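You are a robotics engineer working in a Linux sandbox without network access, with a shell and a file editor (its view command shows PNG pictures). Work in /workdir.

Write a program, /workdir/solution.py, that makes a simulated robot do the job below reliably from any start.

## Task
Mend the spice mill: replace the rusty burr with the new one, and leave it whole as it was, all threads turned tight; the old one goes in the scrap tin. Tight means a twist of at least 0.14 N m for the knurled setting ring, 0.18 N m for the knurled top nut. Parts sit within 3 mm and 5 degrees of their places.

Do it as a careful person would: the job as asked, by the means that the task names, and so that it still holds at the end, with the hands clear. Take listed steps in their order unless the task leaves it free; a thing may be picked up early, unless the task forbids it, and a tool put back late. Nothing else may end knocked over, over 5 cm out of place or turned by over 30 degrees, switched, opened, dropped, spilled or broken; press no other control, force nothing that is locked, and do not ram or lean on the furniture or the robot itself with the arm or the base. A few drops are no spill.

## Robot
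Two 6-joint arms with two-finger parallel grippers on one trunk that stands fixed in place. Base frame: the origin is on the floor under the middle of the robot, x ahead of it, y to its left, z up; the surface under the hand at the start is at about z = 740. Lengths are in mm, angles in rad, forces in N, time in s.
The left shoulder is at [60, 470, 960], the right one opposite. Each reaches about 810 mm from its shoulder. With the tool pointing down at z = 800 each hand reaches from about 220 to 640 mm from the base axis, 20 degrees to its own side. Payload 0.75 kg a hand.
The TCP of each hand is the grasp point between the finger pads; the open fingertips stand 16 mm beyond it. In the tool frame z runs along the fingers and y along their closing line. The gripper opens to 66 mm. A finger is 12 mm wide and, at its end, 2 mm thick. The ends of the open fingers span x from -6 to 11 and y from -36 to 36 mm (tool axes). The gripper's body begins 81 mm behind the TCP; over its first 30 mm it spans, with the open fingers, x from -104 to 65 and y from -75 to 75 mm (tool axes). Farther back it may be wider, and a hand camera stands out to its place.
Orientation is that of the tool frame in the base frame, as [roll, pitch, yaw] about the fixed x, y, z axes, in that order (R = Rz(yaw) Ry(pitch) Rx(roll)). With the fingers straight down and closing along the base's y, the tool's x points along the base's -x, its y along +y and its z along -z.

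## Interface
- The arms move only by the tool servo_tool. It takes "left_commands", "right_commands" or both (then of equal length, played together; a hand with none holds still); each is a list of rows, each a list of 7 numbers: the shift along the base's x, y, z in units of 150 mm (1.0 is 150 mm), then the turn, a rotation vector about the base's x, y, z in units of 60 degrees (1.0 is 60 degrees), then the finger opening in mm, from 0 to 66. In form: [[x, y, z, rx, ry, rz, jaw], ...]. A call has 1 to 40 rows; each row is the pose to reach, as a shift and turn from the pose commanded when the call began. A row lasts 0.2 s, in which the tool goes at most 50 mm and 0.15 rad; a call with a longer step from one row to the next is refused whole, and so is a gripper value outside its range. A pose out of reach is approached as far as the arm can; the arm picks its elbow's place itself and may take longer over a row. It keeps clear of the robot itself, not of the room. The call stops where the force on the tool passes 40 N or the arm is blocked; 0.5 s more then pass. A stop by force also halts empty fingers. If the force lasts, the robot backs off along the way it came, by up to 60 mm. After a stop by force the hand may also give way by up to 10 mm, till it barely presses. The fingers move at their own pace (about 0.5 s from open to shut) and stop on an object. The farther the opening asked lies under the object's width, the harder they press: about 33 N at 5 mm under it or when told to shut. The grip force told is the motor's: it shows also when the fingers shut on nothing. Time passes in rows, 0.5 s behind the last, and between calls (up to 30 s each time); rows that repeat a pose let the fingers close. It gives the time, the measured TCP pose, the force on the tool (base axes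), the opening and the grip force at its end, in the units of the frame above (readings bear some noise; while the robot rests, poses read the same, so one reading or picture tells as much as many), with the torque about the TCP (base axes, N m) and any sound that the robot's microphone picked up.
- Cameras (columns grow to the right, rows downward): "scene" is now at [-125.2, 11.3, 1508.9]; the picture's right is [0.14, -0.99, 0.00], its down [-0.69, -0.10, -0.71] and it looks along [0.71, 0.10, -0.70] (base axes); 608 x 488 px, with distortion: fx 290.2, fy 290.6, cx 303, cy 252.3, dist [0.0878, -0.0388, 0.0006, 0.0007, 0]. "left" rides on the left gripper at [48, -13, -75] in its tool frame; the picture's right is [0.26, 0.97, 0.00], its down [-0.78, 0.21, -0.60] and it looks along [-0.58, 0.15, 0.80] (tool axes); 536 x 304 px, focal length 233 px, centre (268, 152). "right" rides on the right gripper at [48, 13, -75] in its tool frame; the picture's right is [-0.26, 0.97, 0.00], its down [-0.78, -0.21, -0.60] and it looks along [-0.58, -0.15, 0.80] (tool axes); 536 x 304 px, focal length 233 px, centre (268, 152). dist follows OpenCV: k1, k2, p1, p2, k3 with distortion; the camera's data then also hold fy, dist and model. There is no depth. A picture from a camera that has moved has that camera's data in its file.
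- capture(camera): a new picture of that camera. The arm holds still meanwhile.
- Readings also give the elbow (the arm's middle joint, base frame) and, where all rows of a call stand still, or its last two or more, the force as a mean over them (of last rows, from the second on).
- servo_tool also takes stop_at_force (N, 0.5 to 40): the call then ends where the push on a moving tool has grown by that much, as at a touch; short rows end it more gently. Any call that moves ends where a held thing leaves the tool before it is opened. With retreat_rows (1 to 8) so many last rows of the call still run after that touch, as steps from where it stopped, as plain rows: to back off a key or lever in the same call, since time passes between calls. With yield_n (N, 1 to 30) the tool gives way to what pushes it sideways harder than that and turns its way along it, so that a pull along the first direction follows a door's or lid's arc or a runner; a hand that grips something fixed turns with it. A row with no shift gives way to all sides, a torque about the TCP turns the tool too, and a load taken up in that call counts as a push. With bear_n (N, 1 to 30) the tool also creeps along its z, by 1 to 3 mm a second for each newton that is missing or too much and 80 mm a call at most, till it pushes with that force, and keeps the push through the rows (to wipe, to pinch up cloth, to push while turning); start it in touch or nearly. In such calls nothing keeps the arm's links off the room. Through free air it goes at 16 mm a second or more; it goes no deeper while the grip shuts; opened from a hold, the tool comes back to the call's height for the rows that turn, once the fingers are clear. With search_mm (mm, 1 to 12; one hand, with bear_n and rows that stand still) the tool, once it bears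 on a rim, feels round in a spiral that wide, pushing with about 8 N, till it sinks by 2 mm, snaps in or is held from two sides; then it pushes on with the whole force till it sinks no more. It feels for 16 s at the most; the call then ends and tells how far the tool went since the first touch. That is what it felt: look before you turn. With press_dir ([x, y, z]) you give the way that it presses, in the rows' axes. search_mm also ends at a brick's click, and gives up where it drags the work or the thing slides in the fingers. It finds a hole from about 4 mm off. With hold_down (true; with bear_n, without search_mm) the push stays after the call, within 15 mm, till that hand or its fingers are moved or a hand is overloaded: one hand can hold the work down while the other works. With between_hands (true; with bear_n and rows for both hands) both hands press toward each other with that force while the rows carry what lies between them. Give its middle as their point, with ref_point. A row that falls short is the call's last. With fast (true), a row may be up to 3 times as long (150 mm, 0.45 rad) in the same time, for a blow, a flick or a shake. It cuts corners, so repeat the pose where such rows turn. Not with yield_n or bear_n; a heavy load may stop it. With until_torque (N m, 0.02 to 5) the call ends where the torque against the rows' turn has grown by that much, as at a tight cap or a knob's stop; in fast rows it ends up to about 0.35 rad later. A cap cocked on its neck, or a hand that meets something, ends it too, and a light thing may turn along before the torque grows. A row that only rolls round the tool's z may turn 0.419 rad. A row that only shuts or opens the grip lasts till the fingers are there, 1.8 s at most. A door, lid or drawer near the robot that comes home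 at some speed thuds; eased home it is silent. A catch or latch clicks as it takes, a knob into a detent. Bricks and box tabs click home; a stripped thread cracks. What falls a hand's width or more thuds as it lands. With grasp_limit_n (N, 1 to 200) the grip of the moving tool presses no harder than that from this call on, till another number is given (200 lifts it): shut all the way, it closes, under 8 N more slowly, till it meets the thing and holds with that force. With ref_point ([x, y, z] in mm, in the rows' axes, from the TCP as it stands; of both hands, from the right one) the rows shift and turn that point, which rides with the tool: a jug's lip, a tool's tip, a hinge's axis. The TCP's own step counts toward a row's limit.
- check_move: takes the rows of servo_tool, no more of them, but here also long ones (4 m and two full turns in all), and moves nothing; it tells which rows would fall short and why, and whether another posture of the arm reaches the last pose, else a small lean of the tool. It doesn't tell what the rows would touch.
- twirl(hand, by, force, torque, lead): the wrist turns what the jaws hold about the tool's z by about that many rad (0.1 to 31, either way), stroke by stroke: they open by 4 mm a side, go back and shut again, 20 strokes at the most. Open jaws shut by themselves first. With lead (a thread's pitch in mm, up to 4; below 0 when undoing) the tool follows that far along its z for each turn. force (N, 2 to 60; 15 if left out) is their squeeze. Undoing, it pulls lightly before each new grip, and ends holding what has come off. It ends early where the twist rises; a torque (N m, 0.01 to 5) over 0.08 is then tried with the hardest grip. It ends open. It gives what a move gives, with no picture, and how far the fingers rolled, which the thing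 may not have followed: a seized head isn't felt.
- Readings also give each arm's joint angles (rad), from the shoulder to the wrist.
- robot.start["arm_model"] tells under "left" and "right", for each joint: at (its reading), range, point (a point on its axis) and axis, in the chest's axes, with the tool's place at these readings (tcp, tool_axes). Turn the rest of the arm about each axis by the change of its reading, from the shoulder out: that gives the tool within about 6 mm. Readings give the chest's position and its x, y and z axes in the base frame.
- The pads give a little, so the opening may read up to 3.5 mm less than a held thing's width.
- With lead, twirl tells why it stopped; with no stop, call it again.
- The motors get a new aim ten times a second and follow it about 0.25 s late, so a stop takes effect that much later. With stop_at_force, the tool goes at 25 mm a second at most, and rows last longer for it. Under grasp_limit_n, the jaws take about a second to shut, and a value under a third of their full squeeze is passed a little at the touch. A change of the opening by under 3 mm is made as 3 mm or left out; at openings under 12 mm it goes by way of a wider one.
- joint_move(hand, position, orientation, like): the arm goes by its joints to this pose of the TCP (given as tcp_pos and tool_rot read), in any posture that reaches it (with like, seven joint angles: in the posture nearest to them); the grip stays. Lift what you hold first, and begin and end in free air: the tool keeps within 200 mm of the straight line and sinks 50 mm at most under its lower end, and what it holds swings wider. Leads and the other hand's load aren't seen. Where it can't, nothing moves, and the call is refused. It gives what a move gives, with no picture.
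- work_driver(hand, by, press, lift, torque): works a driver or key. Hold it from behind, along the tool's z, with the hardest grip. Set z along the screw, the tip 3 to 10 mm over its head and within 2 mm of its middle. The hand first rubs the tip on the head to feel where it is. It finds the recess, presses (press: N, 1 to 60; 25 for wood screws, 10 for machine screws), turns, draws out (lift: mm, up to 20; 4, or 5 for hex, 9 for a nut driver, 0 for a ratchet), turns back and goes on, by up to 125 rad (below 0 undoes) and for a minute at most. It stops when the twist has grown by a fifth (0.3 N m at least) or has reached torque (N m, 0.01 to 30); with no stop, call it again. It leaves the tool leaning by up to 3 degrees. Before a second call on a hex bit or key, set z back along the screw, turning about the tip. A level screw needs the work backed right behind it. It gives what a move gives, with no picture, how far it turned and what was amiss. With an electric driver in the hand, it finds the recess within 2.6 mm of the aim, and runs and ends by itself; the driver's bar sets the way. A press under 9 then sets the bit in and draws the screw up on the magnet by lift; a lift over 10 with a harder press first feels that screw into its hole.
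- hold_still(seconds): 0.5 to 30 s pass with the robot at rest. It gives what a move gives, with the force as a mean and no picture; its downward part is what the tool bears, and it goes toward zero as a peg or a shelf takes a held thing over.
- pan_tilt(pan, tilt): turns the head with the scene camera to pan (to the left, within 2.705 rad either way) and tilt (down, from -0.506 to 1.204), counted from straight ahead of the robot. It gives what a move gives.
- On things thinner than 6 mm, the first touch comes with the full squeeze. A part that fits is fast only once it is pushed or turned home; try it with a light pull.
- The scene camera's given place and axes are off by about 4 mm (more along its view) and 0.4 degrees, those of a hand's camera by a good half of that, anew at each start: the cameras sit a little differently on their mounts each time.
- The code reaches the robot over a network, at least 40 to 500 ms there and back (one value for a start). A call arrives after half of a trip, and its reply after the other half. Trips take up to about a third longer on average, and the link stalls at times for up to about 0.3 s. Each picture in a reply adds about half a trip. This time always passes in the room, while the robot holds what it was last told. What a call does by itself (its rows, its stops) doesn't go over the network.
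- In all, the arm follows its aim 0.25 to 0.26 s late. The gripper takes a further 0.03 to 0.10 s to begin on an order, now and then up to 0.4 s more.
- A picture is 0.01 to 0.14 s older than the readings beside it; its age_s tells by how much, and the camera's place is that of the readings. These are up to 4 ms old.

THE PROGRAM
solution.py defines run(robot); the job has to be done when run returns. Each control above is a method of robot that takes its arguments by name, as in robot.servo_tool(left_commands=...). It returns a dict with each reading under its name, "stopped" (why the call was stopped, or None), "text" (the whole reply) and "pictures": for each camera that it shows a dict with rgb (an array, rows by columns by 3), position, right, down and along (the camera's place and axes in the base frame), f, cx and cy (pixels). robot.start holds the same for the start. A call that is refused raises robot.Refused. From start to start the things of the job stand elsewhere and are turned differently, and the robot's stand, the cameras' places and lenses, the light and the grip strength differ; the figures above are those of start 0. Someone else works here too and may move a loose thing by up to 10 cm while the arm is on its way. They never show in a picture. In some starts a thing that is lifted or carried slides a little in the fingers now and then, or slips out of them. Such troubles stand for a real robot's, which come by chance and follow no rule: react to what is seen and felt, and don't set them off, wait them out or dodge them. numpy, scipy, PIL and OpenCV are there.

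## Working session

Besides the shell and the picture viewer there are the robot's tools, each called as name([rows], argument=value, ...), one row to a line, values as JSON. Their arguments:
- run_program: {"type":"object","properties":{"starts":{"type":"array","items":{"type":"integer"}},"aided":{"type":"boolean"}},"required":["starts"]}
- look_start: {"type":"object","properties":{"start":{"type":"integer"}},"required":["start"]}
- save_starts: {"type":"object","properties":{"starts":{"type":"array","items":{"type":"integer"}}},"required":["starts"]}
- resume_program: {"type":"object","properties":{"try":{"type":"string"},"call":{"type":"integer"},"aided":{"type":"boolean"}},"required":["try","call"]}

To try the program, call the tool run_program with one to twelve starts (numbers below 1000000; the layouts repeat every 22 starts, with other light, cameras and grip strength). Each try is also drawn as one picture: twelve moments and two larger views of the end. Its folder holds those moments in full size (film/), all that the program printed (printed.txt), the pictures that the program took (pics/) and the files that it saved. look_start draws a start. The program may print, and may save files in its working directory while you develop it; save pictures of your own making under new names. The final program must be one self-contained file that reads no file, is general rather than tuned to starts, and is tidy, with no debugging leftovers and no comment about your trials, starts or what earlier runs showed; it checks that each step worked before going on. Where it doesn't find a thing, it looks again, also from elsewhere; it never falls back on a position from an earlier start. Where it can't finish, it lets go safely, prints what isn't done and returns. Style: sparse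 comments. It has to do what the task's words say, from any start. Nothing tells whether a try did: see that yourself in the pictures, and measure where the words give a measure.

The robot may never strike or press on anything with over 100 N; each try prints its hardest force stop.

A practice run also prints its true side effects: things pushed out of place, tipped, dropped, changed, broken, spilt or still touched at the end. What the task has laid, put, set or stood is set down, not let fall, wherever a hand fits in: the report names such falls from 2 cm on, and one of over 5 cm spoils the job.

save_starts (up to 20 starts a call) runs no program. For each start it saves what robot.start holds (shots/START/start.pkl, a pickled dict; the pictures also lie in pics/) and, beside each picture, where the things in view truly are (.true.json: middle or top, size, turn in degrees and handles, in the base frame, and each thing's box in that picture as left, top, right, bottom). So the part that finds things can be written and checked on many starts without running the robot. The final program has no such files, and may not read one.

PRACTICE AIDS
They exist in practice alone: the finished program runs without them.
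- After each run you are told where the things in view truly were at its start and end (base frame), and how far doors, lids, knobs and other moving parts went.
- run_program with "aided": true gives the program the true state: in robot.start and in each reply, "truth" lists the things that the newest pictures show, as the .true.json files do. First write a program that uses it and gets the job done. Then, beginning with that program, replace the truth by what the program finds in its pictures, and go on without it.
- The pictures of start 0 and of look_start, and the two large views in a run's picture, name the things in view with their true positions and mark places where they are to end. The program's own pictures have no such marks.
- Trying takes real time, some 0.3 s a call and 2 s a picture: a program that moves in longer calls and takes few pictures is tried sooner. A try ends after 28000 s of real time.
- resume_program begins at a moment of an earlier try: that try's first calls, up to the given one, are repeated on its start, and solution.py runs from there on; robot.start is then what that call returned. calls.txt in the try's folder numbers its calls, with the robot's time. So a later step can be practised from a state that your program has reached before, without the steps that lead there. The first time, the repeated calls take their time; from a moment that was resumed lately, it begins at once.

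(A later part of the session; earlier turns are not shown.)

View /workdir/tmp/m.png

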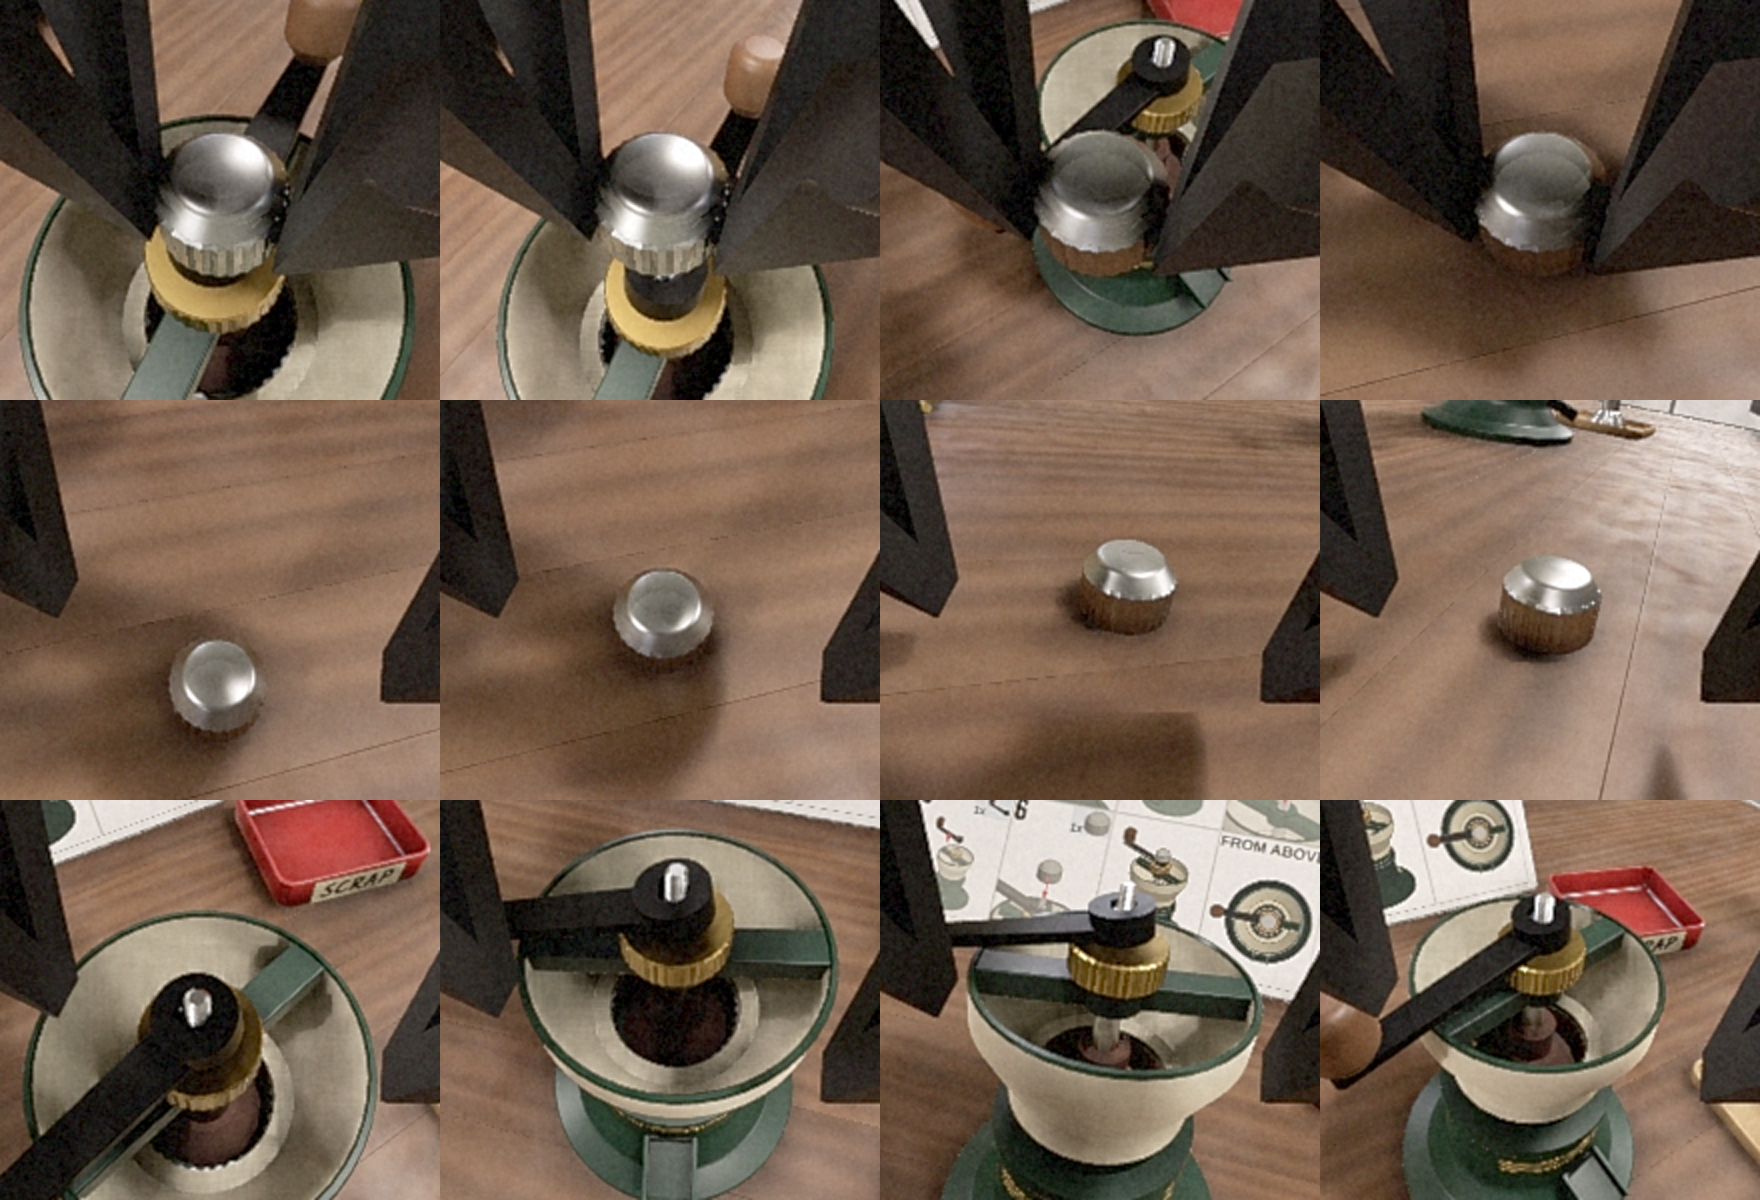

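```bash
cd /workdir && ls && wc -l vis.py arm.py lab2.py shapefit.py t2.py dev.py && cat vis.py
```

```text
__pycache__
arm.py
dev.py
errfit.py
lab.py
lab2.py
mont.py
pics
runs
sfm.py
shapefit.py
shapes.py
shots
solution.py
start0
t1.py
t2.py
t3.py
t4.py
tmp
vis.py
  213 vis.py
  222 arm.py
   45 lab2.py
   34 shapefit.py
   34 t2.py
   70 dev.py
  618 total
import cv2
import numpy as np
from numpy.linalg import inv, norm


def rot(v):
    return cv2.Rodrigues(np.asarray(v, float))[0]


def rotvec(R):
    s = np.array([R[2, 1] - R[1, 2], R[0, 2] - R[2, 0], R[1, 0] - R[0, 1]]) / 2
    angle = np.arctan2(norm(s), (np.trace(R) - 1) / 2)
    if angle > 3:
        return cv2.Rodrigues(R)[0].ravel()
    return s * (angle / norm(s) if angle > 1e-9 else 1)


def pose(p=(0, 0, 0), R=None):
    T = np.eye(4)
    T[:3, 3] = p
    if R is not None:
        T[:3, :3] = R
    return T


def upright(x, y, z, yaw=0.0):
    return pose((x, y, z), rot((0, 0, yaw)))


def twist(v):
    return pose(v[:3], rot(v[3:]))


def untwist(T):
    return np.r_[T[:3, 3], rotvec(T[:3, :3])]


def apply(T, X):
    return np.asarray(X) @ T[:3, :3].T + T[:3, 3]


def unit(v):
    return v / np.maximum(norm(v, axis=-1, keepdims=True), 1e-9)


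def tone(rgb):
    f = np.log(np.asarray(rgb, np.float32) + 20)
    return f @ np.float32([[.3, 2.5, 0], [.5, -2.5, 1.5], [.2, 0, -1.5]])


WOOD, GREEN, CREAM, BRASS, STEEL, BLACK, RUST, TAN, RED, UNKNOWN = range(10)
COLOURS = np.array([(115, 78, 58), (36, 54, 43), (165, 155, 135), (150, 115, 48), (140, 138, 135),
                    (16, 15, 15), (55, 34, 30), (185, 155, 105), (160, 35, 32), (0, 0, 255)])
TONES = tone(COLOURS)


class Shape:
    """Turned profiles (r, z, material of the band that follows; x offset) and boxes."""

    def __init__(self, profiles=(), boxes=()):
        bands = [(*a[:2], *b[:2], x, a[2]) for x, points in profiles for a, b in zip(points, points[1:])]
        self.bands = np.array(bands, float).reshape(-1, 6)
        self.boxes = np.array(boxes, float).reshape(-1, 7)

    def cast(self, eye, rays):
        depths, materials = [], []
        with np.errstate(all='ignore'):
            r0, z0, r1, z1, x, m = self.bands.T[:, :, None]
            dr, dz, ox, oy = r1 - r0, z1 - z0, eye[0] - x, eye[1]
            u, v, w = rays.T
            k0, k1 = r0 * dz + dr * (eye[2] - z0), dr * w
            a = dz ** 2 * (u * u + v * v) - k1 ** 2
            b = dz ** 2 * (ox * u + oy * v) - k0 * k1
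            c = dz ** 2 * (ox * ox + oy * oy) - k0 ** 2
            root = np.sqrt(np.where(dz == 0, 0, b * b - a * c))
            for t in ((-b - root) / a, (-b + root) / a):
                s = (np.hypot(ox + t * u, oy + t * v) - r0) * dr + (eye[2] + t * w - z0) * dz
                slip = (np.hypot(ox + t * u, oy + t * v) - r0) * dz - (eye[2] + t * w - z0) * dr
                depths.append(np.where((s >= 0) & (s <= dr ** 2 + dz ** 2) & (abs(slip) < 1e-3) & (t > 0), t, np.inf))
                materials.append(m[:, 0])
            lo = (self.boxes[:, None, 0:6:2] - eye) / rays
            hi = (self.boxes[:, None, 1:6:2] - eye) / rays
            near, far = np.minimum(lo, hi).max(2), np.maximum(lo, hi).min(2)
            depths.append(np.where((near < far) & (near > 0), near, np.inf))
            materials.append(self.boxes[:, 6])
        depths = np.vstack(depths)
        return depths.min(0), np.concatenate(materials)[depths.argmin(0)].astype(int)

    def edges(self, eye, step):
        points, tangents = [], []

        def line(a, b):
            n = int(norm(b - a) / step + 0.6)
            points.append(a + (np.arange(n)[:, None] + 0.5) / max(n, 1) * (b - a))
            tangents.append(np.tile(unit(b - a), (n, 1)))

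        rings = {(r, z, b[4]) for b in self.bands for r, z in (b[:2], b[2:4]) if r > 0}
        for r, z, x in sorted(rings):
            t = np.linspace(0, 2 * np.pi, int(2 * np.pi * r / step) + 4, endpoint=False)
            points.append(np.c_[x + r * np.cos(t), r * np.sin(t), z + 0 * t])
            tangents.append(np.c_[-np.sin(t), np.cos(t), 0 * t])
        for r0, z0, r1, z1, x, _ in self.bands:
            if z1 != z0:
                c = (r0 + (r1 - r0) * (eye[2] - z0) / (z1 - z0)) / max(np.hypot(eye[0] - x, eye[1]), 1e-6)
                if abs(c) < 1:
                    for t in np.arctan2(eye[1], eye[0] - x) + np.arccos(c) * np.array([-1, 1]):
                        line(*(np.array([x + r * np.cos(t), r * np.sin(t), z]) for r, z in ((r0, z0), (r1, z1))))
        for box in self.boxes:
            corners = np.array([(x, y, z) for x in box[0:2] for y in box[2:4] for z in box[4:6]])
            for i in range(8):
                for bit in (1, 2, 4):
                    if not i & bit:
                        line(corners[i], corners[i | bit])
        return np.vstack(points), np.vstack(tangents)


class Picture:
    def __init__(self, data):
        self.rgb = data['rgb']
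        self.f, self.centre = data['f'], np.array([data['cx'], data['cy']])
        self.tones = tone(cv2.GaussianBlur(self.rgb.astype(np.float32), (0, 0), 0.7))
        self.size = np.array(self.rgb.shape[1::-1])
        self.hidden = np.zeros(self.rgb.shape[:2], np.uint8)

    def project(self, X):
        return X[..., :2] / np.maximum(X[..., 2:], 1) * self.f + self.centre

    def rays(self, uv):
        return unit(np.c_[(uv - self.centre) / self.f, np.ones(len(uv))])

    def sample(self, uv, image=None):
        flat = np.float32(uv).reshape(len(uv), -1, 2)
        out = cv2.remap(self.tones if image is None else image, flat, None, cv2.INTER_LINEAR, borderMode=cv2.BORDER_REPLICATE)
        return out.reshape(uv.shape[:-1] + out.shape[2:])

    def clear(self, uv):
        ij = np.clip(np.round(uv), 0, self.size - 1).astype(int)
        return np.all((uv > 2) & (uv < self.size - 3), -1) & (self.hidden[ij[..., 1], ij[..., 0]] == 0)


def cast(things, rays, behind=WOOD):
    depth, material = np.full(len(rays), np.inf), np.full(len(rays), behind)
    for shape, T in things:
        d, m = shape.cast(inv(T)[:3, 3], rays @ T[:3, :3])
        material = np.where(d < depth, m, material)
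        depth = np.minimum(d, depth)
    return depth, material


def outline(pic, shape, T, others=(), behind=WOOD):
    """Visible points of shape (at T in the camera's frame) where two materials meet in the picture."""
    X, tangent = shape.edges(inv(T)[:3, 3], max(1.0, norm(apply(T, (0, 0, shape.bands[:, 1].max()))) * 3 / pic.f))
    Y = apply(T, X)
    uv = pic.project(Y)
    normal = unit(pic.project(apply(T, X + 0.1 * tangent)) - uv)[:, ::-1] * (1, -1)
    keep = pic.clear(uv) & (Y[:, 2] > 20)
    things = [(shape, T), *others]
    for gap in (0.15, 1.5):
        X, Y, uv, normal = X[keep], Y[keep], uv[keep], normal[keep]
        (da, a), (db, b) = (cast(things, pic.rays(uv + side * gap * normal), behind) for side in (-1, 1))
        keep = (a != b) & (a != UNKNOWN) & (b != UNKNOWN)
        if gap < 1:
            keep &= np.minimum(da, db) > norm(Y, axis=1) - 5
            near = a[keep], b[keep]
        else:
            keep &= (a == near[0]) & (b == near[1])
    return X[keep], uv[keep], normal[keep], TONES[b[keep]] - TONES[a[keep]]


def find_edges(pic, uv, normal, contrast, reach):
    """Offsets along the normals to the best steps of the expected kind, and which of them are real."""
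    s = np.arange(-reach - 1.5, reach + 2, 0.5)
    probe = uv[:, None] + s[:, None] * normal[:, None]
    profile = np.einsum('nsc,nc->ns', pic.sample(probe), unit(contrast))
    slope = (profile[:, 4:] - profile[:, :-4]) / norm(contrast, axis=1)[:, None]
    s = s[2:-2]
    peak = (slope[:, 1:-1] >= slope[:, :-2]) & (slope[:, 1:-1] > slope[:, 2:]) & pic.clear(probe[:, 3:-3])
    score = np.where(peak, np.minimum(slope[:, 1:-1], 0.6), 0) * np.exp(-0.7 * (s[1:-1] / reach) ** 2)
    k = score.argmax(1) + 1
    i = np.arange(len(k))
    left, top, right = slope[i, k - 1], slope[i, k], slope[i, k + 1]
    shift = s[k] + 0.25 * (right - left) / np.maximum(2 * top - left - right, 1e-6)
    return shift, (score.max(1) > 0) & (top > 0.12)


class Fit:
    pass


def refine(pic, shape, T, prior, others=(), behind=WOOD, reaches=(6, 4, 3, 2, 2), start=None):
    """Fits the pose of shape to the picture's edges; prior is the information on a twist of T."""
    x = np.zeros(6) if start is None else untwist(inv(T) @ start)
    fit = Fit()
    for reach in reaches:
        now = T @ twist(x)
        X, uv, normal, contrast = outline(pic, shape, now, others, behind)
        if len(X) < 12:
            return None
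        shift, real = find_edges(pic, uv, normal, contrast, reach)
        Y = apply(now, X)
        pull = np.c_[normal, -(normal * Y[:, :2]).sum(1) / Y[:, 2]] * pic.f / Y[:, 2:] @ now[:3, :3]
        J = np.c_[pull, np.cross(X, pull)]
        step = np.zeros(6)
        for scale in (reach, reach / 2, reach / 3, reach / 4):
            weight = real / (1 + ((shift - J @ step) / scale) ** 2) ** 2
            info = J.T @ (weight[:, None] * J)
            step = np.linalg.solve(info + prior, J.T @ (weight * shift) - prior @ x)
        x = untwist(twist(x) @ twist(step))
    fit.pose, fit.info, fit.count = T @ twist(x), info, len(X)
    fit.left = np.where(real, shift - J @ step, np.nan)
    fit.share = np.mean(real & (abs(shift - J @ step) < 1))
    fit.debug = X, uv, normal, shift, real
    return fit
```

```bash
cd /workdir && cat arm.py && cat lab2.py && cat solution.py
```

```text
from vis import *
from scipy.optimize import least_squares

DOWN = np.diag([-1.0, 1, -1])
OPEN = 66
ROW_UNITS = np.r_[[150] * 3, [np.pi / 3] * 3]
SAG = np.array([0, -0.016, -0.010, 0.001, 0.001, 0])
DRAG = np.array([0.003, 0.012, 0.010, 0.001, 0.002, 0.005])
STICK = np.array([0.008, 0.017, 0.015, 0.008, 0.008, 0.013])
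SAG_GAIN = np.array([0.2, 0.5, 0.5, 0.2, 0.2, 0.1])
TRIMS = ([3], [4], [3, 4], [3, 4, 5], [0, 3, 4], [1, 3, 4], [2, 3, 4], [0, 1, 3, 4, 5], [0, 2, 3, 4, 5], [0, 1, 2, 3, 4, 5])
ERROR_SPREAD = np.r_[[4] * 3, [0.008] * 3, [0.04] * 6, [3] * 3, [0.005] * 3]


def hand_pose(x, y, z, yaw=0.0, lean=0.0):
    return pose((x, y, z), rot((0, 0, yaw)) @ rot((0, -lean, 0)) @ DOWN)


def moved(T, dx=0.0, dy=0.0, dz=0.0):
    return pose(T[:3, 3] + (dx, dy, dz), T[:3, :3])


def gap(T, goal):
    return np.r_[goal[:3, 3] - T[:3, 3], rotvec(goal[:3, :3] @ T[:3, :3].T)]


class Arm:
    """One arm: its chain, the errors of its readings, and moves that allow for the joints' friction."""

    def __init__(self, link, side):
        self.link, self.side = link, side
        model, used = link.robot.start['arm_model'][side], [0, 1, 3, 4, 5, 6]
        chest = np.array(link.last['chest position'])
        self.used, self.home = used, np.array(model['at'])[used]
        self.points, self.axes = np.array(model['point'])[used] + chest, unit(np.array(model['axis'])[used])
        self.limits = np.array(model['range'])[used]
        u, _, v = np.linalg.svd(np.transpose(model['tool_axes']))
        self.end = pose(model['tcp'] + chest, u @ v)
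        self.errors = np.zeros(18)
        self.jaw = OPEN
        self.update()
        self.sag = SAG
        self.aim = self.q + SAG
        self.mount = None

    def reading(self, name):
        return np.array(self.link.last[f'{self.side}_{name}'])

    def chain(self, q):
        T, lines = np.eye(4), []
        for axis, point, angle in zip(self.axes, self.points, q - self.home):
            lines.append(np.r_[T[:3, :3] @ axis, apply(T, point)])
            R = rot(axis * angle)
            T = T @ pose(point - R @ point, R)
        T = T @ self.end
        axes, points = np.hsplit(np.array(lines), 2)
        return T, np.vstack([np.cross(axes, T[:3, 3] - points).T, axes.T])

    def forward(self, q, errors=None):
        errors = self.errors if errors is None else errors
        return twist(errors[:6]) @ self.chain(q + errors[6:12])[0]

    def solve(self, goal, q, stay=1e-2, turns=30):
        scale = np.array([1, 1, 1, 200, 200, 200])
        start = q
        for _ in range(turns):
            T, J = self.chain(q)
            J = J * scale[:, None]
            step = np.linalg.solve(J.T @ J + (stay + 30) * np.eye(6), J.T @ (gap(T, goal) * scale) + stay * (start - q))
            q = q + step * min(1, 0.3 / max(abs(step).max(), 1e-9))
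            q[2] = max(q[2], 0.06)
            if abs(step).max() < 1e-5:
                break
        return q

    def inverse(self, goal, q=None):
        offsets = self.errors[6:12]
        return self.solve(inv(twist(self.errors[:6])) @ goal, (self.q if q is None else q) + offsets) - offsets

    def reaches(self, goal, spare=0.25):
        shoulder = self.points[1]
        bearing = np.arctan2(*(goal[:3, 3] - shoulder)[1::-1])
        yaw = np.arctan2(-goal[1, 0], -goal[0, 0])
        guess = np.array([bearing * self.axes[0][2], 0.4, 1.3, 0, 1.4, (yaw - bearing) * -self.axes[0][2]])
        q = self.inverse(goal, guess)
        return (norm(gap(self.forward(q), goal)[:3]) < 0.5 and q[2] > spare
                and np.all((q > self.limits[:, 0] + 0.02) & (q < self.limits[:, 1] - 0.02)))

    def update(self):
        roll, pitch, yaw = self.reading('tool_rot')
        self.read = pose(self.reading('tcp_pos'), rot((0, 0, yaw)) @ rot((0, pitch, 0)) @ rot((roll, 0, 0)))
        self.q = self.solve(self.read, self.reading('joint angles')[self.used], stay=3e3)

    @property
    def tool(self):
        return self.forward(self.q)

    def camera(self, q, errors=None):
        errors = self.errors if errors is None else errors
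        return self.forward(q, errors) @ self.mount @ twist(errors[12:])

    def look(self):
        data = self.link.call('capture', camera=self.side)['pictures'][self.side]
        if self.mount is None:
            u, _, v = np.linalg.svd(np.transpose([data['right'], data['down'], data['along']]))
            self.mount = inv(self.read) @ pose(data['position'], u @ v)
        pic = Picture(data)
        pic.q, pic.jaw = self.q, float(self.reading('opening'))
        return pic

    def anchor(self):
        """A joint move on the spot, after which the commanded pose is known exactly."""
        position, orientation = self.reading('tcp_pos'), self.reading('tool_rot')
        aim = self.solve(self.read, self.q, stay=0)
        self.link.call('joint_move', hand=self.side, position=position.tolist(), orientation=orientation.tolist(),
                       like=self.reading('joint angles').tolist())
        self.aim, self.sag = aim, SAG

    def send(self, aims, jaw=None, hold=0, **options):
        """Sends joint aims as rows of tool poses; the last commanded pose is kept in self.aim."""
        self.jaw = self.jaw if jaw is None else jaw
        steps, last = [], self.aim
        for aim in aims:
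            way = gap(self.chain(last)[0], self.chain(aim)[0])
            parts = int(max(norm(way[:3]) / 44, norm(way[3:]) / (0.14 if np.any(aim[:5] != last[:5]) else 0.35))) + 1
            steps += [last + (aim - last) * (k + 1) / parts for k in range(parts)]
            last = aim
        steps += [last] * hold
        for k in range(0, len(steps), 40):
            origin = self.chain(self.aim)[0]
            rows = [gap(origin, self.chain(aim)[0]) / ROW_UNITS for aim in steps[k:k + 40]]
            rows = [[*map(float, row), float(self.jaw)] for row in rows]
            reply = self.link.call('servo_tool', **{self.side + '_commands': rows}, **options)
            self.aim = steps[k:k + 40][-1]
            if reply['stopped'] or 'out of reach' in reply['text']:
                self.aim = self.q + self.sag
                return False
        return True

    def follow(self, path, free=True, **options):
        """Runs along joint targets, each aimed beyond by the sag and by what friction takes up."""
        aims, last, way = [], self.q, np.zeros(6)
        for q in path:
            way = np.clip((q - last) / 0.002, -1, 1)
            aims.append(q + self.sag + way * DRAG)
            last = q
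        before = self.q
        done = self.send(aims, **options)
        if done and free:
            ran = (abs(self.q - before) > 0.015) & (abs(way) == 1)
            self.sag = self.sag + ran * SAG_GAIN * np.clip(last - self.q, -0.02, 0.02)
        return done

    def go(self, goal, speed=150, **options):
        start = self.tool
        way = gap(start, goal)
        count = int(max(norm(way[:3]) / (speed * 0.2), norm(way[3:]) / 0.11)) + 1
        path, q = [], self.q
        for k in range(1, count + 1):
            q = self.inverse(pose(start[:3, 3] + way[:3] * k / count, rot(way[3:] * k / count) @ start[:3, :3]), q)
            path.append(q)
        return self.follow(path, **options)

    def settle(self, goal, tip=(0, 0, 0), across=0.5, along=1.5, tilt=0.015, tries=8):
        """Brings the point tip of the tool to its place, moving as few of the sticky big joints as will do."""
        tip = pose(tip)
        scale = 1 / np.array([across, across, along, tilt, tilt, 0.02])
        for k in range(tries + 1):
            T = self.tool
            miss = gap(T @ tip, goal @ tip) * scale
            if abs(miss).max() < 1 or k == tries:
                return k
            J = np.array([gap(T @ tip, self.forward(self.q + 1e-4 * e) @ tip) for e in np.eye(6)]).T * 1e4 * scale[:, None]
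            for joints in TRIMS:
                step = np.zeros(6)
                step[joints] = np.linalg.lstsq(J[:, joints], miss, rcond=None)[0]
                if abs(miss - J @ step).max() < 0.8:
                    break
            if len(joints) == 6:
                step = self.inverse(goal) - self.q
            way = np.sign(step)
            aim = self.q + step + self.sag + way * DRAG
            # A joint breaks loose only under a larger pull than it needs to keep sliding.
            kick = way * np.maximum(STICK - DRAG - abs(step), 0)
            target = self.q + step
            self.send([aim + kick, aim], hold=1)
            self.sag = self.sag + abs(way) * 0.5 * np.clip(target - self.q, -0.008, 0.008)

    def calibrate(self, sights, place, fingers=None):
        """Fits the readings' errors and the mill's place (x, y, yaw) to sights of the mill."""
        noise = np.diag(np.r_[[0.4] * 3, [0.002] * 3] ** 2)
        weights = []
        for _, fit in sights:
            shift = np.eye(6)
            R, p = fit.pose[:3, :3], fit.pose[:3, 3]
            shift[:3, :3] = shift[3:, 3:] = R.T
            shift[:3, 3:] = -R.T @ np.cross(np.eye(3), p)
            weights.append(np.linalg.cholesky(inv(inv(fit.info + 1e-6 * np.eye(6)) + shift @ noise @ shift.T)).T)

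        def misses(x):
            mill = upright(x[18], x[19], 740, x[20])
            out = [W @ untwist(inv(fit.pose) @ inv(self.camera(q, x[:18])) @ mill) for W, (q, fit) in zip(weights, sights)]
            out = [r / (1 + r @ r / 20) ** 0.25 for r in out]
            return np.concatenate(out + [x[:18] / ERROR_SPREAD, (x[18:] - place[0]) / place[1]])

        found = least_squares(misses, np.r_[self.errors, place[0]], x_scale=np.r_[ERROR_SPREAD, 5, 5, 0.05])
        self.errors = found.x[:18]
        self.left = found.fun[:-21].reshape(-1, 6)
        return found.x[18:]


class Link:
    def __init__(self, robot):
        self.robot, self.last, self.arms = robot, robot.start, []

    def call(self, name, **arguments):
        reply = getattr(self.robot, name)(**arguments)
        if 'left_tcp_pos' in reply:
            self.last = reply
            for arm in self.arms:
                arm.update()
        return reply
import pickle, numpy as np
from arm import *
np.set_printoptions(precision=2,suppress=True,linewidth=200)
class LogLink(Link):
    def __init__(s,robot): super().__init__(robot); s.log=[]; s.tag=''
    def call(s,name,**kw):
        r=super().call(name,**kw)
        s.log.append(dict(name=name,kw=kw,r=r,last={k:v for k,v in s.last.items() if k not in('pictures','truth')},tag=s.tag))
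        for l in r['text'].split('\n'):
            if l and name!='capture' and not any(l.startswith(k) for k in ('time','left_','right_','chest','head pan','left joints allow','right joints allow')): print('    >',l)
        return r
    def save(s,**kw): pickle.dump(dict(log=s.log,model=s.robot.start.get('arm_model'),**kw),open('log.pkl','wb'))
def setup(robot):
    if 'arm_model' not in robot.start: robot.start['arm_model']=pickle.load(open('/workdir/shots/1/start.pkl','rb'))['arm_model']
    L=LogLink(robot); l,r=Arm(L,'left'),Arm(L,'right'); L.arms=[l,r]
    p,l.errors,place=pickle.load(open('/workdir/tmp/fit1.pkl','rb'))
    return L,l,r,place
def st(a,tag='',goal=None):
    T=a.tool; r=a.link.last
    print('#%d'%len(a.link.log),tag,'t %.1f'%r['time'],'p',T[:3,3],'tilt',np.degrees(T[:2,2]),'yaw %.1f'%np.degrees(np.arctan2(-T[1,0],-T[0,0])),'F',a.reading('ft_force'),'T',a.reading('torque'),'o',a.reading('opening'),a.reading('finger_force'))
def truth(a,*names):
    a.look()
    for t in a.link.log[-1]['r'].get('truth',[]):
        if any(n in t['name'] for n in names): print('      truth',t['name'],t.get('centre'),t['yaw'],t.get('tilt'),t.get('foot_top_z'))
def yaw_of(T): return np.arctan2(-T[1,0],-T[0,0])
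def roll(a,to,step=0.3,**kw):
    aim=a.aim.copy(); aim[5]=to; n=int(abs(to-a.aim[5])/step)+1
    return a.send([a.aim+(aim-a.aim)*(k+1)/n for k in range(n)],**kw)
def unscrew(a,x,y,z,jaw,names,lead=1.0):
    for i in range(30):
        roll(a,-2.7,jaw=jaw); a.settle(hand_pose(x,y,z,yaw_of(a.tool)),across=0.7)
        a.send([a.aim],jaw=0,hold=1); z0=a.tool[2,3]
        roll(a,2.7); st(a,'turned'); truth(a,*names)
        keep=a.aim.copy(); z1=a.tool[2,3]
        a.go(moved(a.tool,dz=7),speed=20,free=False); rise=a.tool[2,3]-z1; print('   rise %.1f'%rise,a.reading('ft_force'))
        if rise>3.5: return
        a.send([keep]); a.send([a.aim],jaw=jaw,hold=1); z+=lead*0.86
def survey(a,c,tag,views):
    a.link.tag=tag
    for (yaw,lean,dist,pitch) in views:
        R=hand_pose(0,0,0,yaw,lean); ray=np.array([-np.sin(pitch),0.13,np.cos(pitch)])
        p=np.array(c)-R[:3,:3]@(unit(ray)*dist+a.mount[:3,3]); g=pose(p,R[:3,:3])
        if not a.reaches(g,0.1): print('no reach',p); continue
        a.go(g,hold=1); a.look()
    a.link.tag=''
import sys; sys.path.insert(0,'/workdir')
from lab2 import *
def run(robot):
    L,a,r,(x,y,yaw)=setup(robot)
    a.jaw=42
    unscrew(a,x,y,919,42,['nut','crank'])
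    a.go(hand_pose(x,y,955,yaw_of(a.tool)),speed=50); truth(a,'nut','crank','body')
    roll(a,0); a.go(hand_pose(x-60,y+70,955,-0.8)); truth(a,'nut')
    a.go(hand_pose(330,380,955,-0.5)); a.go(hand_pose(330,380,770,-0.5)); truth(a,'nut')
    a.go(hand_pose(330,380,750,-0.5),speed=20,free=False); st(a,'down'); truth(a,'nut')
    a.send([a.aim],jaw=50,hold=1); a.go(hand_pose(330,380,800,-0.5),jaw=66); truth(a,'nut')
    survey(a,(330,380,750),'nut',[(-0.5,0,130,0.45),(0.7,0,130,0.45),(-1.5,0,140,0.6),(-0.5,0.5,130,0.5),(-1.5,0.6,130,0.5)])
    a.go(hand_pose(330,330,960,-0.5))
    survey(a,(x,y,890),'crank',[(-0.8,0,150,0.4),(0,0,160,0.6),(0.,0.5,170,0.55),(-0.8,0.3,190,0.6),(-1.5,0.0,160,0.5)])
    a.go(hand_pose(x-60,y+70,965,-0.8))
    L.save()
```

```bash
cd /workdir && cat shapefit.py && cat t2.py && cat dev.py && cat mont.py && cat t3.py t4.py && ls runs
```

```text
from dev import *
from arm import *
from scipy.spatial import cKDTree
def shapefit(build,p0,sig,views,iters=4,posesig=(0.6,0.003),free=None,verbose=True):
    """views: list of [pic, T(obj in cam), others]; joint fit of shape params and small per-view pose."""
    names=list(p0); x0=np.array([p0[k] for k in names],float); x=x0.copy(); s=np.array([sig.get(k,3.) for k in names])
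    P=np.diag([1/posesig[0]**2]*3+[1/posesig[1]**2]*3)
    for it in range(iters):
        sh=build(dict(zip(names,x))); H=np.diag(1/s**2); g=(x0-x)/s**2; pert=[build(dict(zip(names,x+0.05*e))) for e in np.eye(len(x))]; shares=[]
        reach=[6,4,3,2][min(it,3)]
        for pic,T,others in views:
            f=refine(pic,sh,T,P,others,reaches=(reach+1,reach,reach))
            if f is None: continue
            shares.append(f.share); now=f.pose
            X,uv,n,c=outline(pic,sh,now,others); shift,real=find_edges(pic,uv,n,c,reach)
            Y=apply(now,X); pull=np.c_[n,-(n*Y[:,:2]).sum(1)/Y[:,2]]*pic.f/Y[:,2:]@now[:3,:3]; Jp=np.c_[pull,np.cross(X,pull)]
            eye=inv(now)[:3,3]; Js=[]
            for ps in pert:
                A,t=ps.edges(eye,1.0); k=cKDTree(A).query(X)[1]; d=A[k]-X; d-=t[k]*(d*t[k]).sum(1)[:,None]
                Js.append((pull*d).sum(1)/0.05)
            A,t=sh.edges(eye,1.0); k=cKDTree(A).query(X)[1]; d=A[k]-X; d-=t[k]*(d*t[k]).sum(1)[:,None]
            Js=np.array(Js).T-((pull*d).sum(1)/0.05)[:,None]; ok=np.abs(Js).max(1)<2.5*pic.f/Y[:,2]
            w=ok*real/(1+(shift/(reach/2))**2)**2
            A=Jp.T@(w[:,None]*Jp)+P; B=Jp.T@(w[:,None]*Js); bp=Jp.T@(w*shift)-P@untwist(inv(T)@now)
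            H+=Js.T@(w[:,None]*Js)-B.T@np.linalg.solve(A,B); g+=Js.T@(w*shift)-B.T@np.linalg.solve(A,bp)
        x=x+np.clip(np.linalg.solve(H,g),-3,3)
        if verbose: print('share %.2f'%np.mean(shares))
    sd=np.sqrt(np.diag(inv(H)))
    print({k:round(float(v),1) for k,v in zip(names,x)}); print('weak:',[k for k,e in zip(names,sd) if e>0.5])
    return dict(zip(names,x))
class FakeRobot: pass
def fake_arm(model,r,side,pic):
    R=FakeRobot(); R.start=dict(r,arm_model=model); L=Link(R); a=Arm(L,side); L.arms=[a]
    a.mount=inv(a.read)@pose(pic['position'],camR(pic)); return a
from shapefit import *
import shapes
G,C,B,S,K=GREEN,CREAM,BRASS,STEEL,BLACK
p=dict(rb=66,zb=5,rn=41,zn=80,h0=33,h1=36,h2=43,h3=48,h4=50,h5=50.5,ro=52,zo=136.5,ri=49,zi=137,ra=24,za=94,bw=7,bz=132,rr=18,rz0=138,rz1=150,cr=11,cw=7,cz0=153,cz1=157,nr=12.5,nz0=161,nz1=175,nr2=9,nz2=179,cl=85)
def build(p):
    g=type('P',(),p)
    return Shape([(0,[(g.rb,0,G),(g.rb,g.zb,G),(54,12,G),(40,30,G),(36,70,G),(g.rn,g.zn-4,G),(g.rn,g.zn+2,G),(36,84,G),(0,84,G)]),
     (0,[(g.h0,84,C),(g.h1,98,C),(g.h2,110,C),(g.h3,118,C),(g.h4,126,C),(g.h5,135,G),(g.ro,g.zo,G),(50.5,138,G),(g.ri,g.zi,C),(48,122,C),(31,100,C),(g.ra,g.za,RUST),(0,g.za,RUST)]),
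     (0,[(10,95,UNKNOWN),(5,104,UNKNOWN),(5,130,UNKNOWN)]),
     (0,[(0,g.rz0,B),(g.rr,g.rz0,B),(g.rr,g.rz1,B),(0,g.rz1,B)]),(0,[(g.cr,g.rz1,K),(g.cr,g.nz0,K)]),(-80,[(0,157,UNKNOWN),(11.5,157,UNKNOWN),(11.5,183,UNKNOWN),(0,183,UNKNOWN)]),
     (0,[(0,g.nz0,S),(g.nr,g.nz0,S),(g.nr,g.nz1,S),(g.nr2,g.nz2,S),(0,g.nz2+.5,S)])],[(-49,49,-g.bw,g.bw,g.bz,138,G),(-g.cl,0,-g.cw,g.cw,g.cz0,g.cz1,K)])
D=pickle.load(open('runs/004_start1/sfm_left.pkl','rb')); caps=D['caps']
a=fake_arm(D['model'],caps[0]['r'],'left',caps[0]['pic'])
a.errors=np.r_[0,0,0,0,0,0,np.radians([2.13,0.81,-0.42,-3,-0.58,-1.07]),inv(a.mount)[:3,:3]@[-4.5,1.2,.5],0,0,0]
pics=[]
for c in caps:
    a.link.last=c['r']; a.update(); pic=Picture(c['pic']); pic.q=a.q; pic.hidden=255-cv2.imread('tmp/mask.png',0); pics.append(pic)
place=np.array([452,93,np.radians(-78)])
for rnd in range(3):
    sh=build(p); sights=[]
    for pic in pics[::1 if rnd==2 else 2]:
        f=refine(pic,sh,inv(a.camera(pic.q))@upright(*place[:2],740,place[2]),np.diag([1/5**2]*3+[1/.02**2]*3),reaches=(10,6,4,3,2,2) if rnd==0 else (4,3,2))
        if f and f.share>0.4 and f.count>60: sights.append((pic.q,f))
    place=a.calibrate(sights,(np.array([457,97,np.radians(-78)]),np.array([1,1,0.02])))
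    print(len(sights),place,a.errors[:3],np.degrees(a.errors[3:12]),a.errors[12:15],np.degrees(a.errors[15:]),'chi',np.sqrt((a.left**2).mean(0)))
    views=[[pic,inv(a.camera(pic.q))@upright(*place[:2],740,place[2]),()] for pic in pics[rnd::3]]
    p=shapefit(build,p,dict(rb=.1,rz0=.1,rz1=.1,ro=.3),views,iters=4)
for q,f in sights[::3]:
    W=a.camera(q)@f.pose; print(apply(W,(0,0,150))-[*place[:2],890],np.degrees(rotvec(W[:3,:3]@rot((0,0,-place[2])))),f.count,round(f.share,2))
pickle.dump((p,a.errors,place),open('tmp/fit1.pkl','wb'))
ims=[]
for i in (0,15,30,35,45,55):
    pic=pics[i]; T=inv(a.camera(pic.q))@upright(*place[:2],740,place[2]); ims.append(crop(pic,[outline(pic,build(p),T)[1]],pic.project(apply(T,(0,0,100))),half=75))
grid(ims,3)
import json,pickle,numpy as np,cv2,glob,os
from scipy.spatial.transform import Rotation as Rot
np.set_printoptions(precision=2,suppress=True,linewidth=160)
def loadpic(f):
    f=f.replace('.png','')
    j=json.load(open(f+'.json')) if os.path.exists(f+'.json') else {}
    j['rgb']=cv2.imread(f+'.png')[...,::-1].copy()
    return j
def camR(p): 
    M=np.array([p['right'],p['down'],p['along']]).T
    u,s,v=np.linalg.svd(M); return u@v
def proj(p,X,R=None,t=None):
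    R=camR(p) if R is None else R; t=np.array(p['position']) if t is None else t
    Y=(np.atleast_2d(X)-t)@R
    return np.c_[Y[:,0]/Y[:,2]*p['f']+p['cx'],Y[:,1]/Y[:,2]*p['f']+p['cy']]
def circ(c,r,z,n=90):
    a=np.linspace(0,2*np.pi,n,endpoint=False); return np.c_[c[0]+r*np.cos(a),c[1]+r*np.sin(a),np.full(n,z)]
def show(p,ptsets,S=3,g=0.7):
    im=cv2.resize((255*(p['rgb'][...,::-1]/255.)**g).astype(np.uint8),None,fx=S,fy=S,interpolation=cv2.INTER_CUBIC)
    cols=[(0,255,0),(255,0,255),(255,255,0),(0,0,255),(0,255,255),(255,128,0)]
    for i,P in enumerate(ptsets):
        for u in P:
            if np.all(np.abs(u)<5000): cv2.circle(im,(int((u[0]+.5)*S),int((u[1]+.5)*S)),1,cols[i%6],-1)
    return im
def truth0(s):
    T={}
    for c in ['scene','left','right']:
        for th in json.load(open(f'shots/{s%22}/pics/000_{c}.true.json'))['things']: T[th['name']]=th
    return T
J6=[0,1,3,4,5,6]
class Kin:
    def __init__(s,m,chest=(0,0,960)):
        s.q0=np.array(m['at'])[J6]; s.pt=np.array(m['point'])[J6]+chest; a=np.array(m['axis'])[J6]; s.ax=a/np.linalg.norm(a,axis=1)[:,None]
        s.tcp=np.array(m['tcp'])+chest; u,_,v=np.linalg.svd(np.array(m['tool_axes']).T); s.R0=u@v
    def fk(s,q,full=False):
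        R=np.eye(3); t=np.zeros(3); A=[];P=[]
        for j in range(6):
            A.append(R@s.ax[j]); P.append(R@s.pt[j]+t)
            Rj=cv2.Rodrigues(s.ax[j]*(q[j]-s.q0[j]))[0]
            t=t+R@(s.pt[j]-Rj@s.pt[j]); R=R@Rj
        p=R@s.tcp+t; R=R@s.R0
        if full:
            A=np.array(A);P=np.array(P)
            return p,R,np.vstack([np.cross(A,p-P).T,A.T]),A,P
        return p,R
    def ik(s,p,R,q):
        q=np.array(q,float)
        for i in range(40):
            a,B,J,_,_=s.fk(q,True); e=np.r_[p-a,cv2.Rodrigues(R@B.T)[0].ravel()]
            W=np.r_[1,1,1,200,200,200]; J=J*W[:,None]; e=e*W
            if np.abs(e).max()<1e-3: break
            d=np.linalg.solve(J.T@J+1e-2*np.eye(6),J.T@e); q+=d*min(1,0.3/np.abs(d).max())
        return q
def rpose(r,h): return np.array(r[h+'_tcp_pos']),Rot.from_euler('xyz',r[h+'_tool_rot']).as_matrix()
def rq(r,h): return np.array(r[h+'_joint angles'])[J6]
def rv(R): return cv2.Rodrigues(R)[0].ravel()
import vis
def render(pic,things,S=1):
    w,h=pic.size; uv=np.stack(np.meshgrid((np.arange(w*S)+.5)/S-.5,(np.arange(h*S)+.5)/S-.5),-1).reshape(-1,2)
    out=np.concatenate([vis.cast(things,pic.rays(c))[1] for c in np.array_split(uv,40*S*S)])
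    return vis.COLOURS[out].reshape(h*S,w*S,3).astype(np.uint8)
def crop(pic,ptsets,centre,half=100,S=4,g=0.7,flip=True):
    im=show(dict(rgb=pic.rgb),ptsets,S,g); im=np.pad(im,((half*S,half*S),(half*S,half*S),(0,0)))
    c=(np.clip(centre,0,pic.size-1).astype(int)+half)*S
    im=im[c[1]-half*S:c[1]+half*S,c[0]-half*S:c[0]+half*S]
    return np.ascontiguousarray(im[::-1,::-1] if flip else im)
def grid(ims,cols,out='tmp/m.png'):
    ims=list(ims)
    while len(ims)%cols: ims.append(ims[0]*0)
    cv2.imwrite(out,np.vstack([np.hstack(ims[i:i+cols]) for i in range(0,len(ims),cols)]))
import sys,cv2,numpy as np
def mont(files,out,cols=2,scale=1.7,rot=True,gamma=1.0):
    ims=[]
    for f in files:
        im=cv2.imread(f)
        if rot and 'scene' not in f: im=im[::-1,::-1]
        im=cv2.resize(im,None,fx=scale,fy=scale,interpolation=cv2.INTER_CUBIC)
        if gamma!=1: im=(255*(im/255.)**gamma).astype(np.uint8)
        cv2.putText(im,f.split('/')[-1],(4,16),0,0.5,(0,255,255),1)
        ims.append(im)
    h=max(i.shape[0] for i in ims); w=max(i.shape[1] for i in ims)
    ims=[np.pad(i,((0,h-i.shape[0]),(0,w-i.shape[1]),(0,0))) for i in ims]
    while len(ims)%cols: ims.append(ims[0]*0)
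    cv2.imwrite(out,np.vstack([np.hstack(ims[i:i+cols]) for i in range(0,len(ims),cols)]))
if __name__=='__main__':
    import argparse
    a=argparse.ArgumentParser(); a.add_argument('f',nargs='+'); a.add_argument('-o',default='tmp/m.png'); a.add_argument('-c',type=int,default=2); a.add_argument('-s',type=float,default=1.7); a.add_argument('-g',type=float,default=1.0); a.add_argument('-n',action='store_true')
    a=a.parse_args(); mont(a.f,a.o,a.c,a.s,not a.n,a.g)
from shapefit import *
import sys
D=pickle.load(open(sys.argv[1]+'/log.pkl','rb'))
R=FakeRobot(); R.start=dict(D['log'][0]['last'],arm_model=D['model']); L=Link(R); a=Arm(L,'left'); L.arms=[a]
C=None
for i,l in enumerate(D['log']):
    if l['name']!='servo_tool' or 'left_commands' not in l['kw']: continue
    q0=a.q; L.last=l['last']; a.update()
    if C is None: C=a.read.copy(); c=a.q; continue
    row=np.array(l['kw']['left_commands'][-1]); C=pose(C[:3,3]+row[:3]*150,rot(row[3:6]*np.radians(60))@C[:3,:3])
    c0=c; c=a.solve(C,a.q)
    J=a.chain(a.q)[1]; W=np.r_[a.reading('ft_force')/1000,a.reading('torque')]
    I=lambda v:' '.join('%4d'%x for x in np.round(1000*v))
    if int(sys.argv[2])<=i<int(sys.argv[3]): print(i,'dc',I(c-c0),'| dq',I(a.q-q0),'| c-q',I(c-a.q),'| tau',I(J.T@W/10))
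from shapefit import *
import sys
D=pickle.load(open(sys.argv[1]+'/log.pkl','rb'))
R=FakeRobot(); R.start=dict(D['log'][0]['last'],arm_model=D['model']); L=Link(R); a=Arm(L,'left'); L.arms=[a]
for i,l in enumerate(D['log']):
    if l['name']!='servo_tool' or 'left_commands' not in l['kw']: continue
    p0=a.read[:3,3]; L.last=l['last']; a.update(); row=np.array(l['kw']['left_commands'][-1])
    if int(sys.argv[2])<=i<int(sys.argv[3]): print(i,len(l['kw']['left_commands']),'cmd',row[:3]*150,row[3:6]*60,'moved',a.read[:3,3]-p0,'F',a.reading('ft_force'),l['last'].get('left_mean force'),row[6])
003_start1
004_start1
005_start1
006_start1
006_start11
006_start3
007_start3
008_start1
009_start1
```

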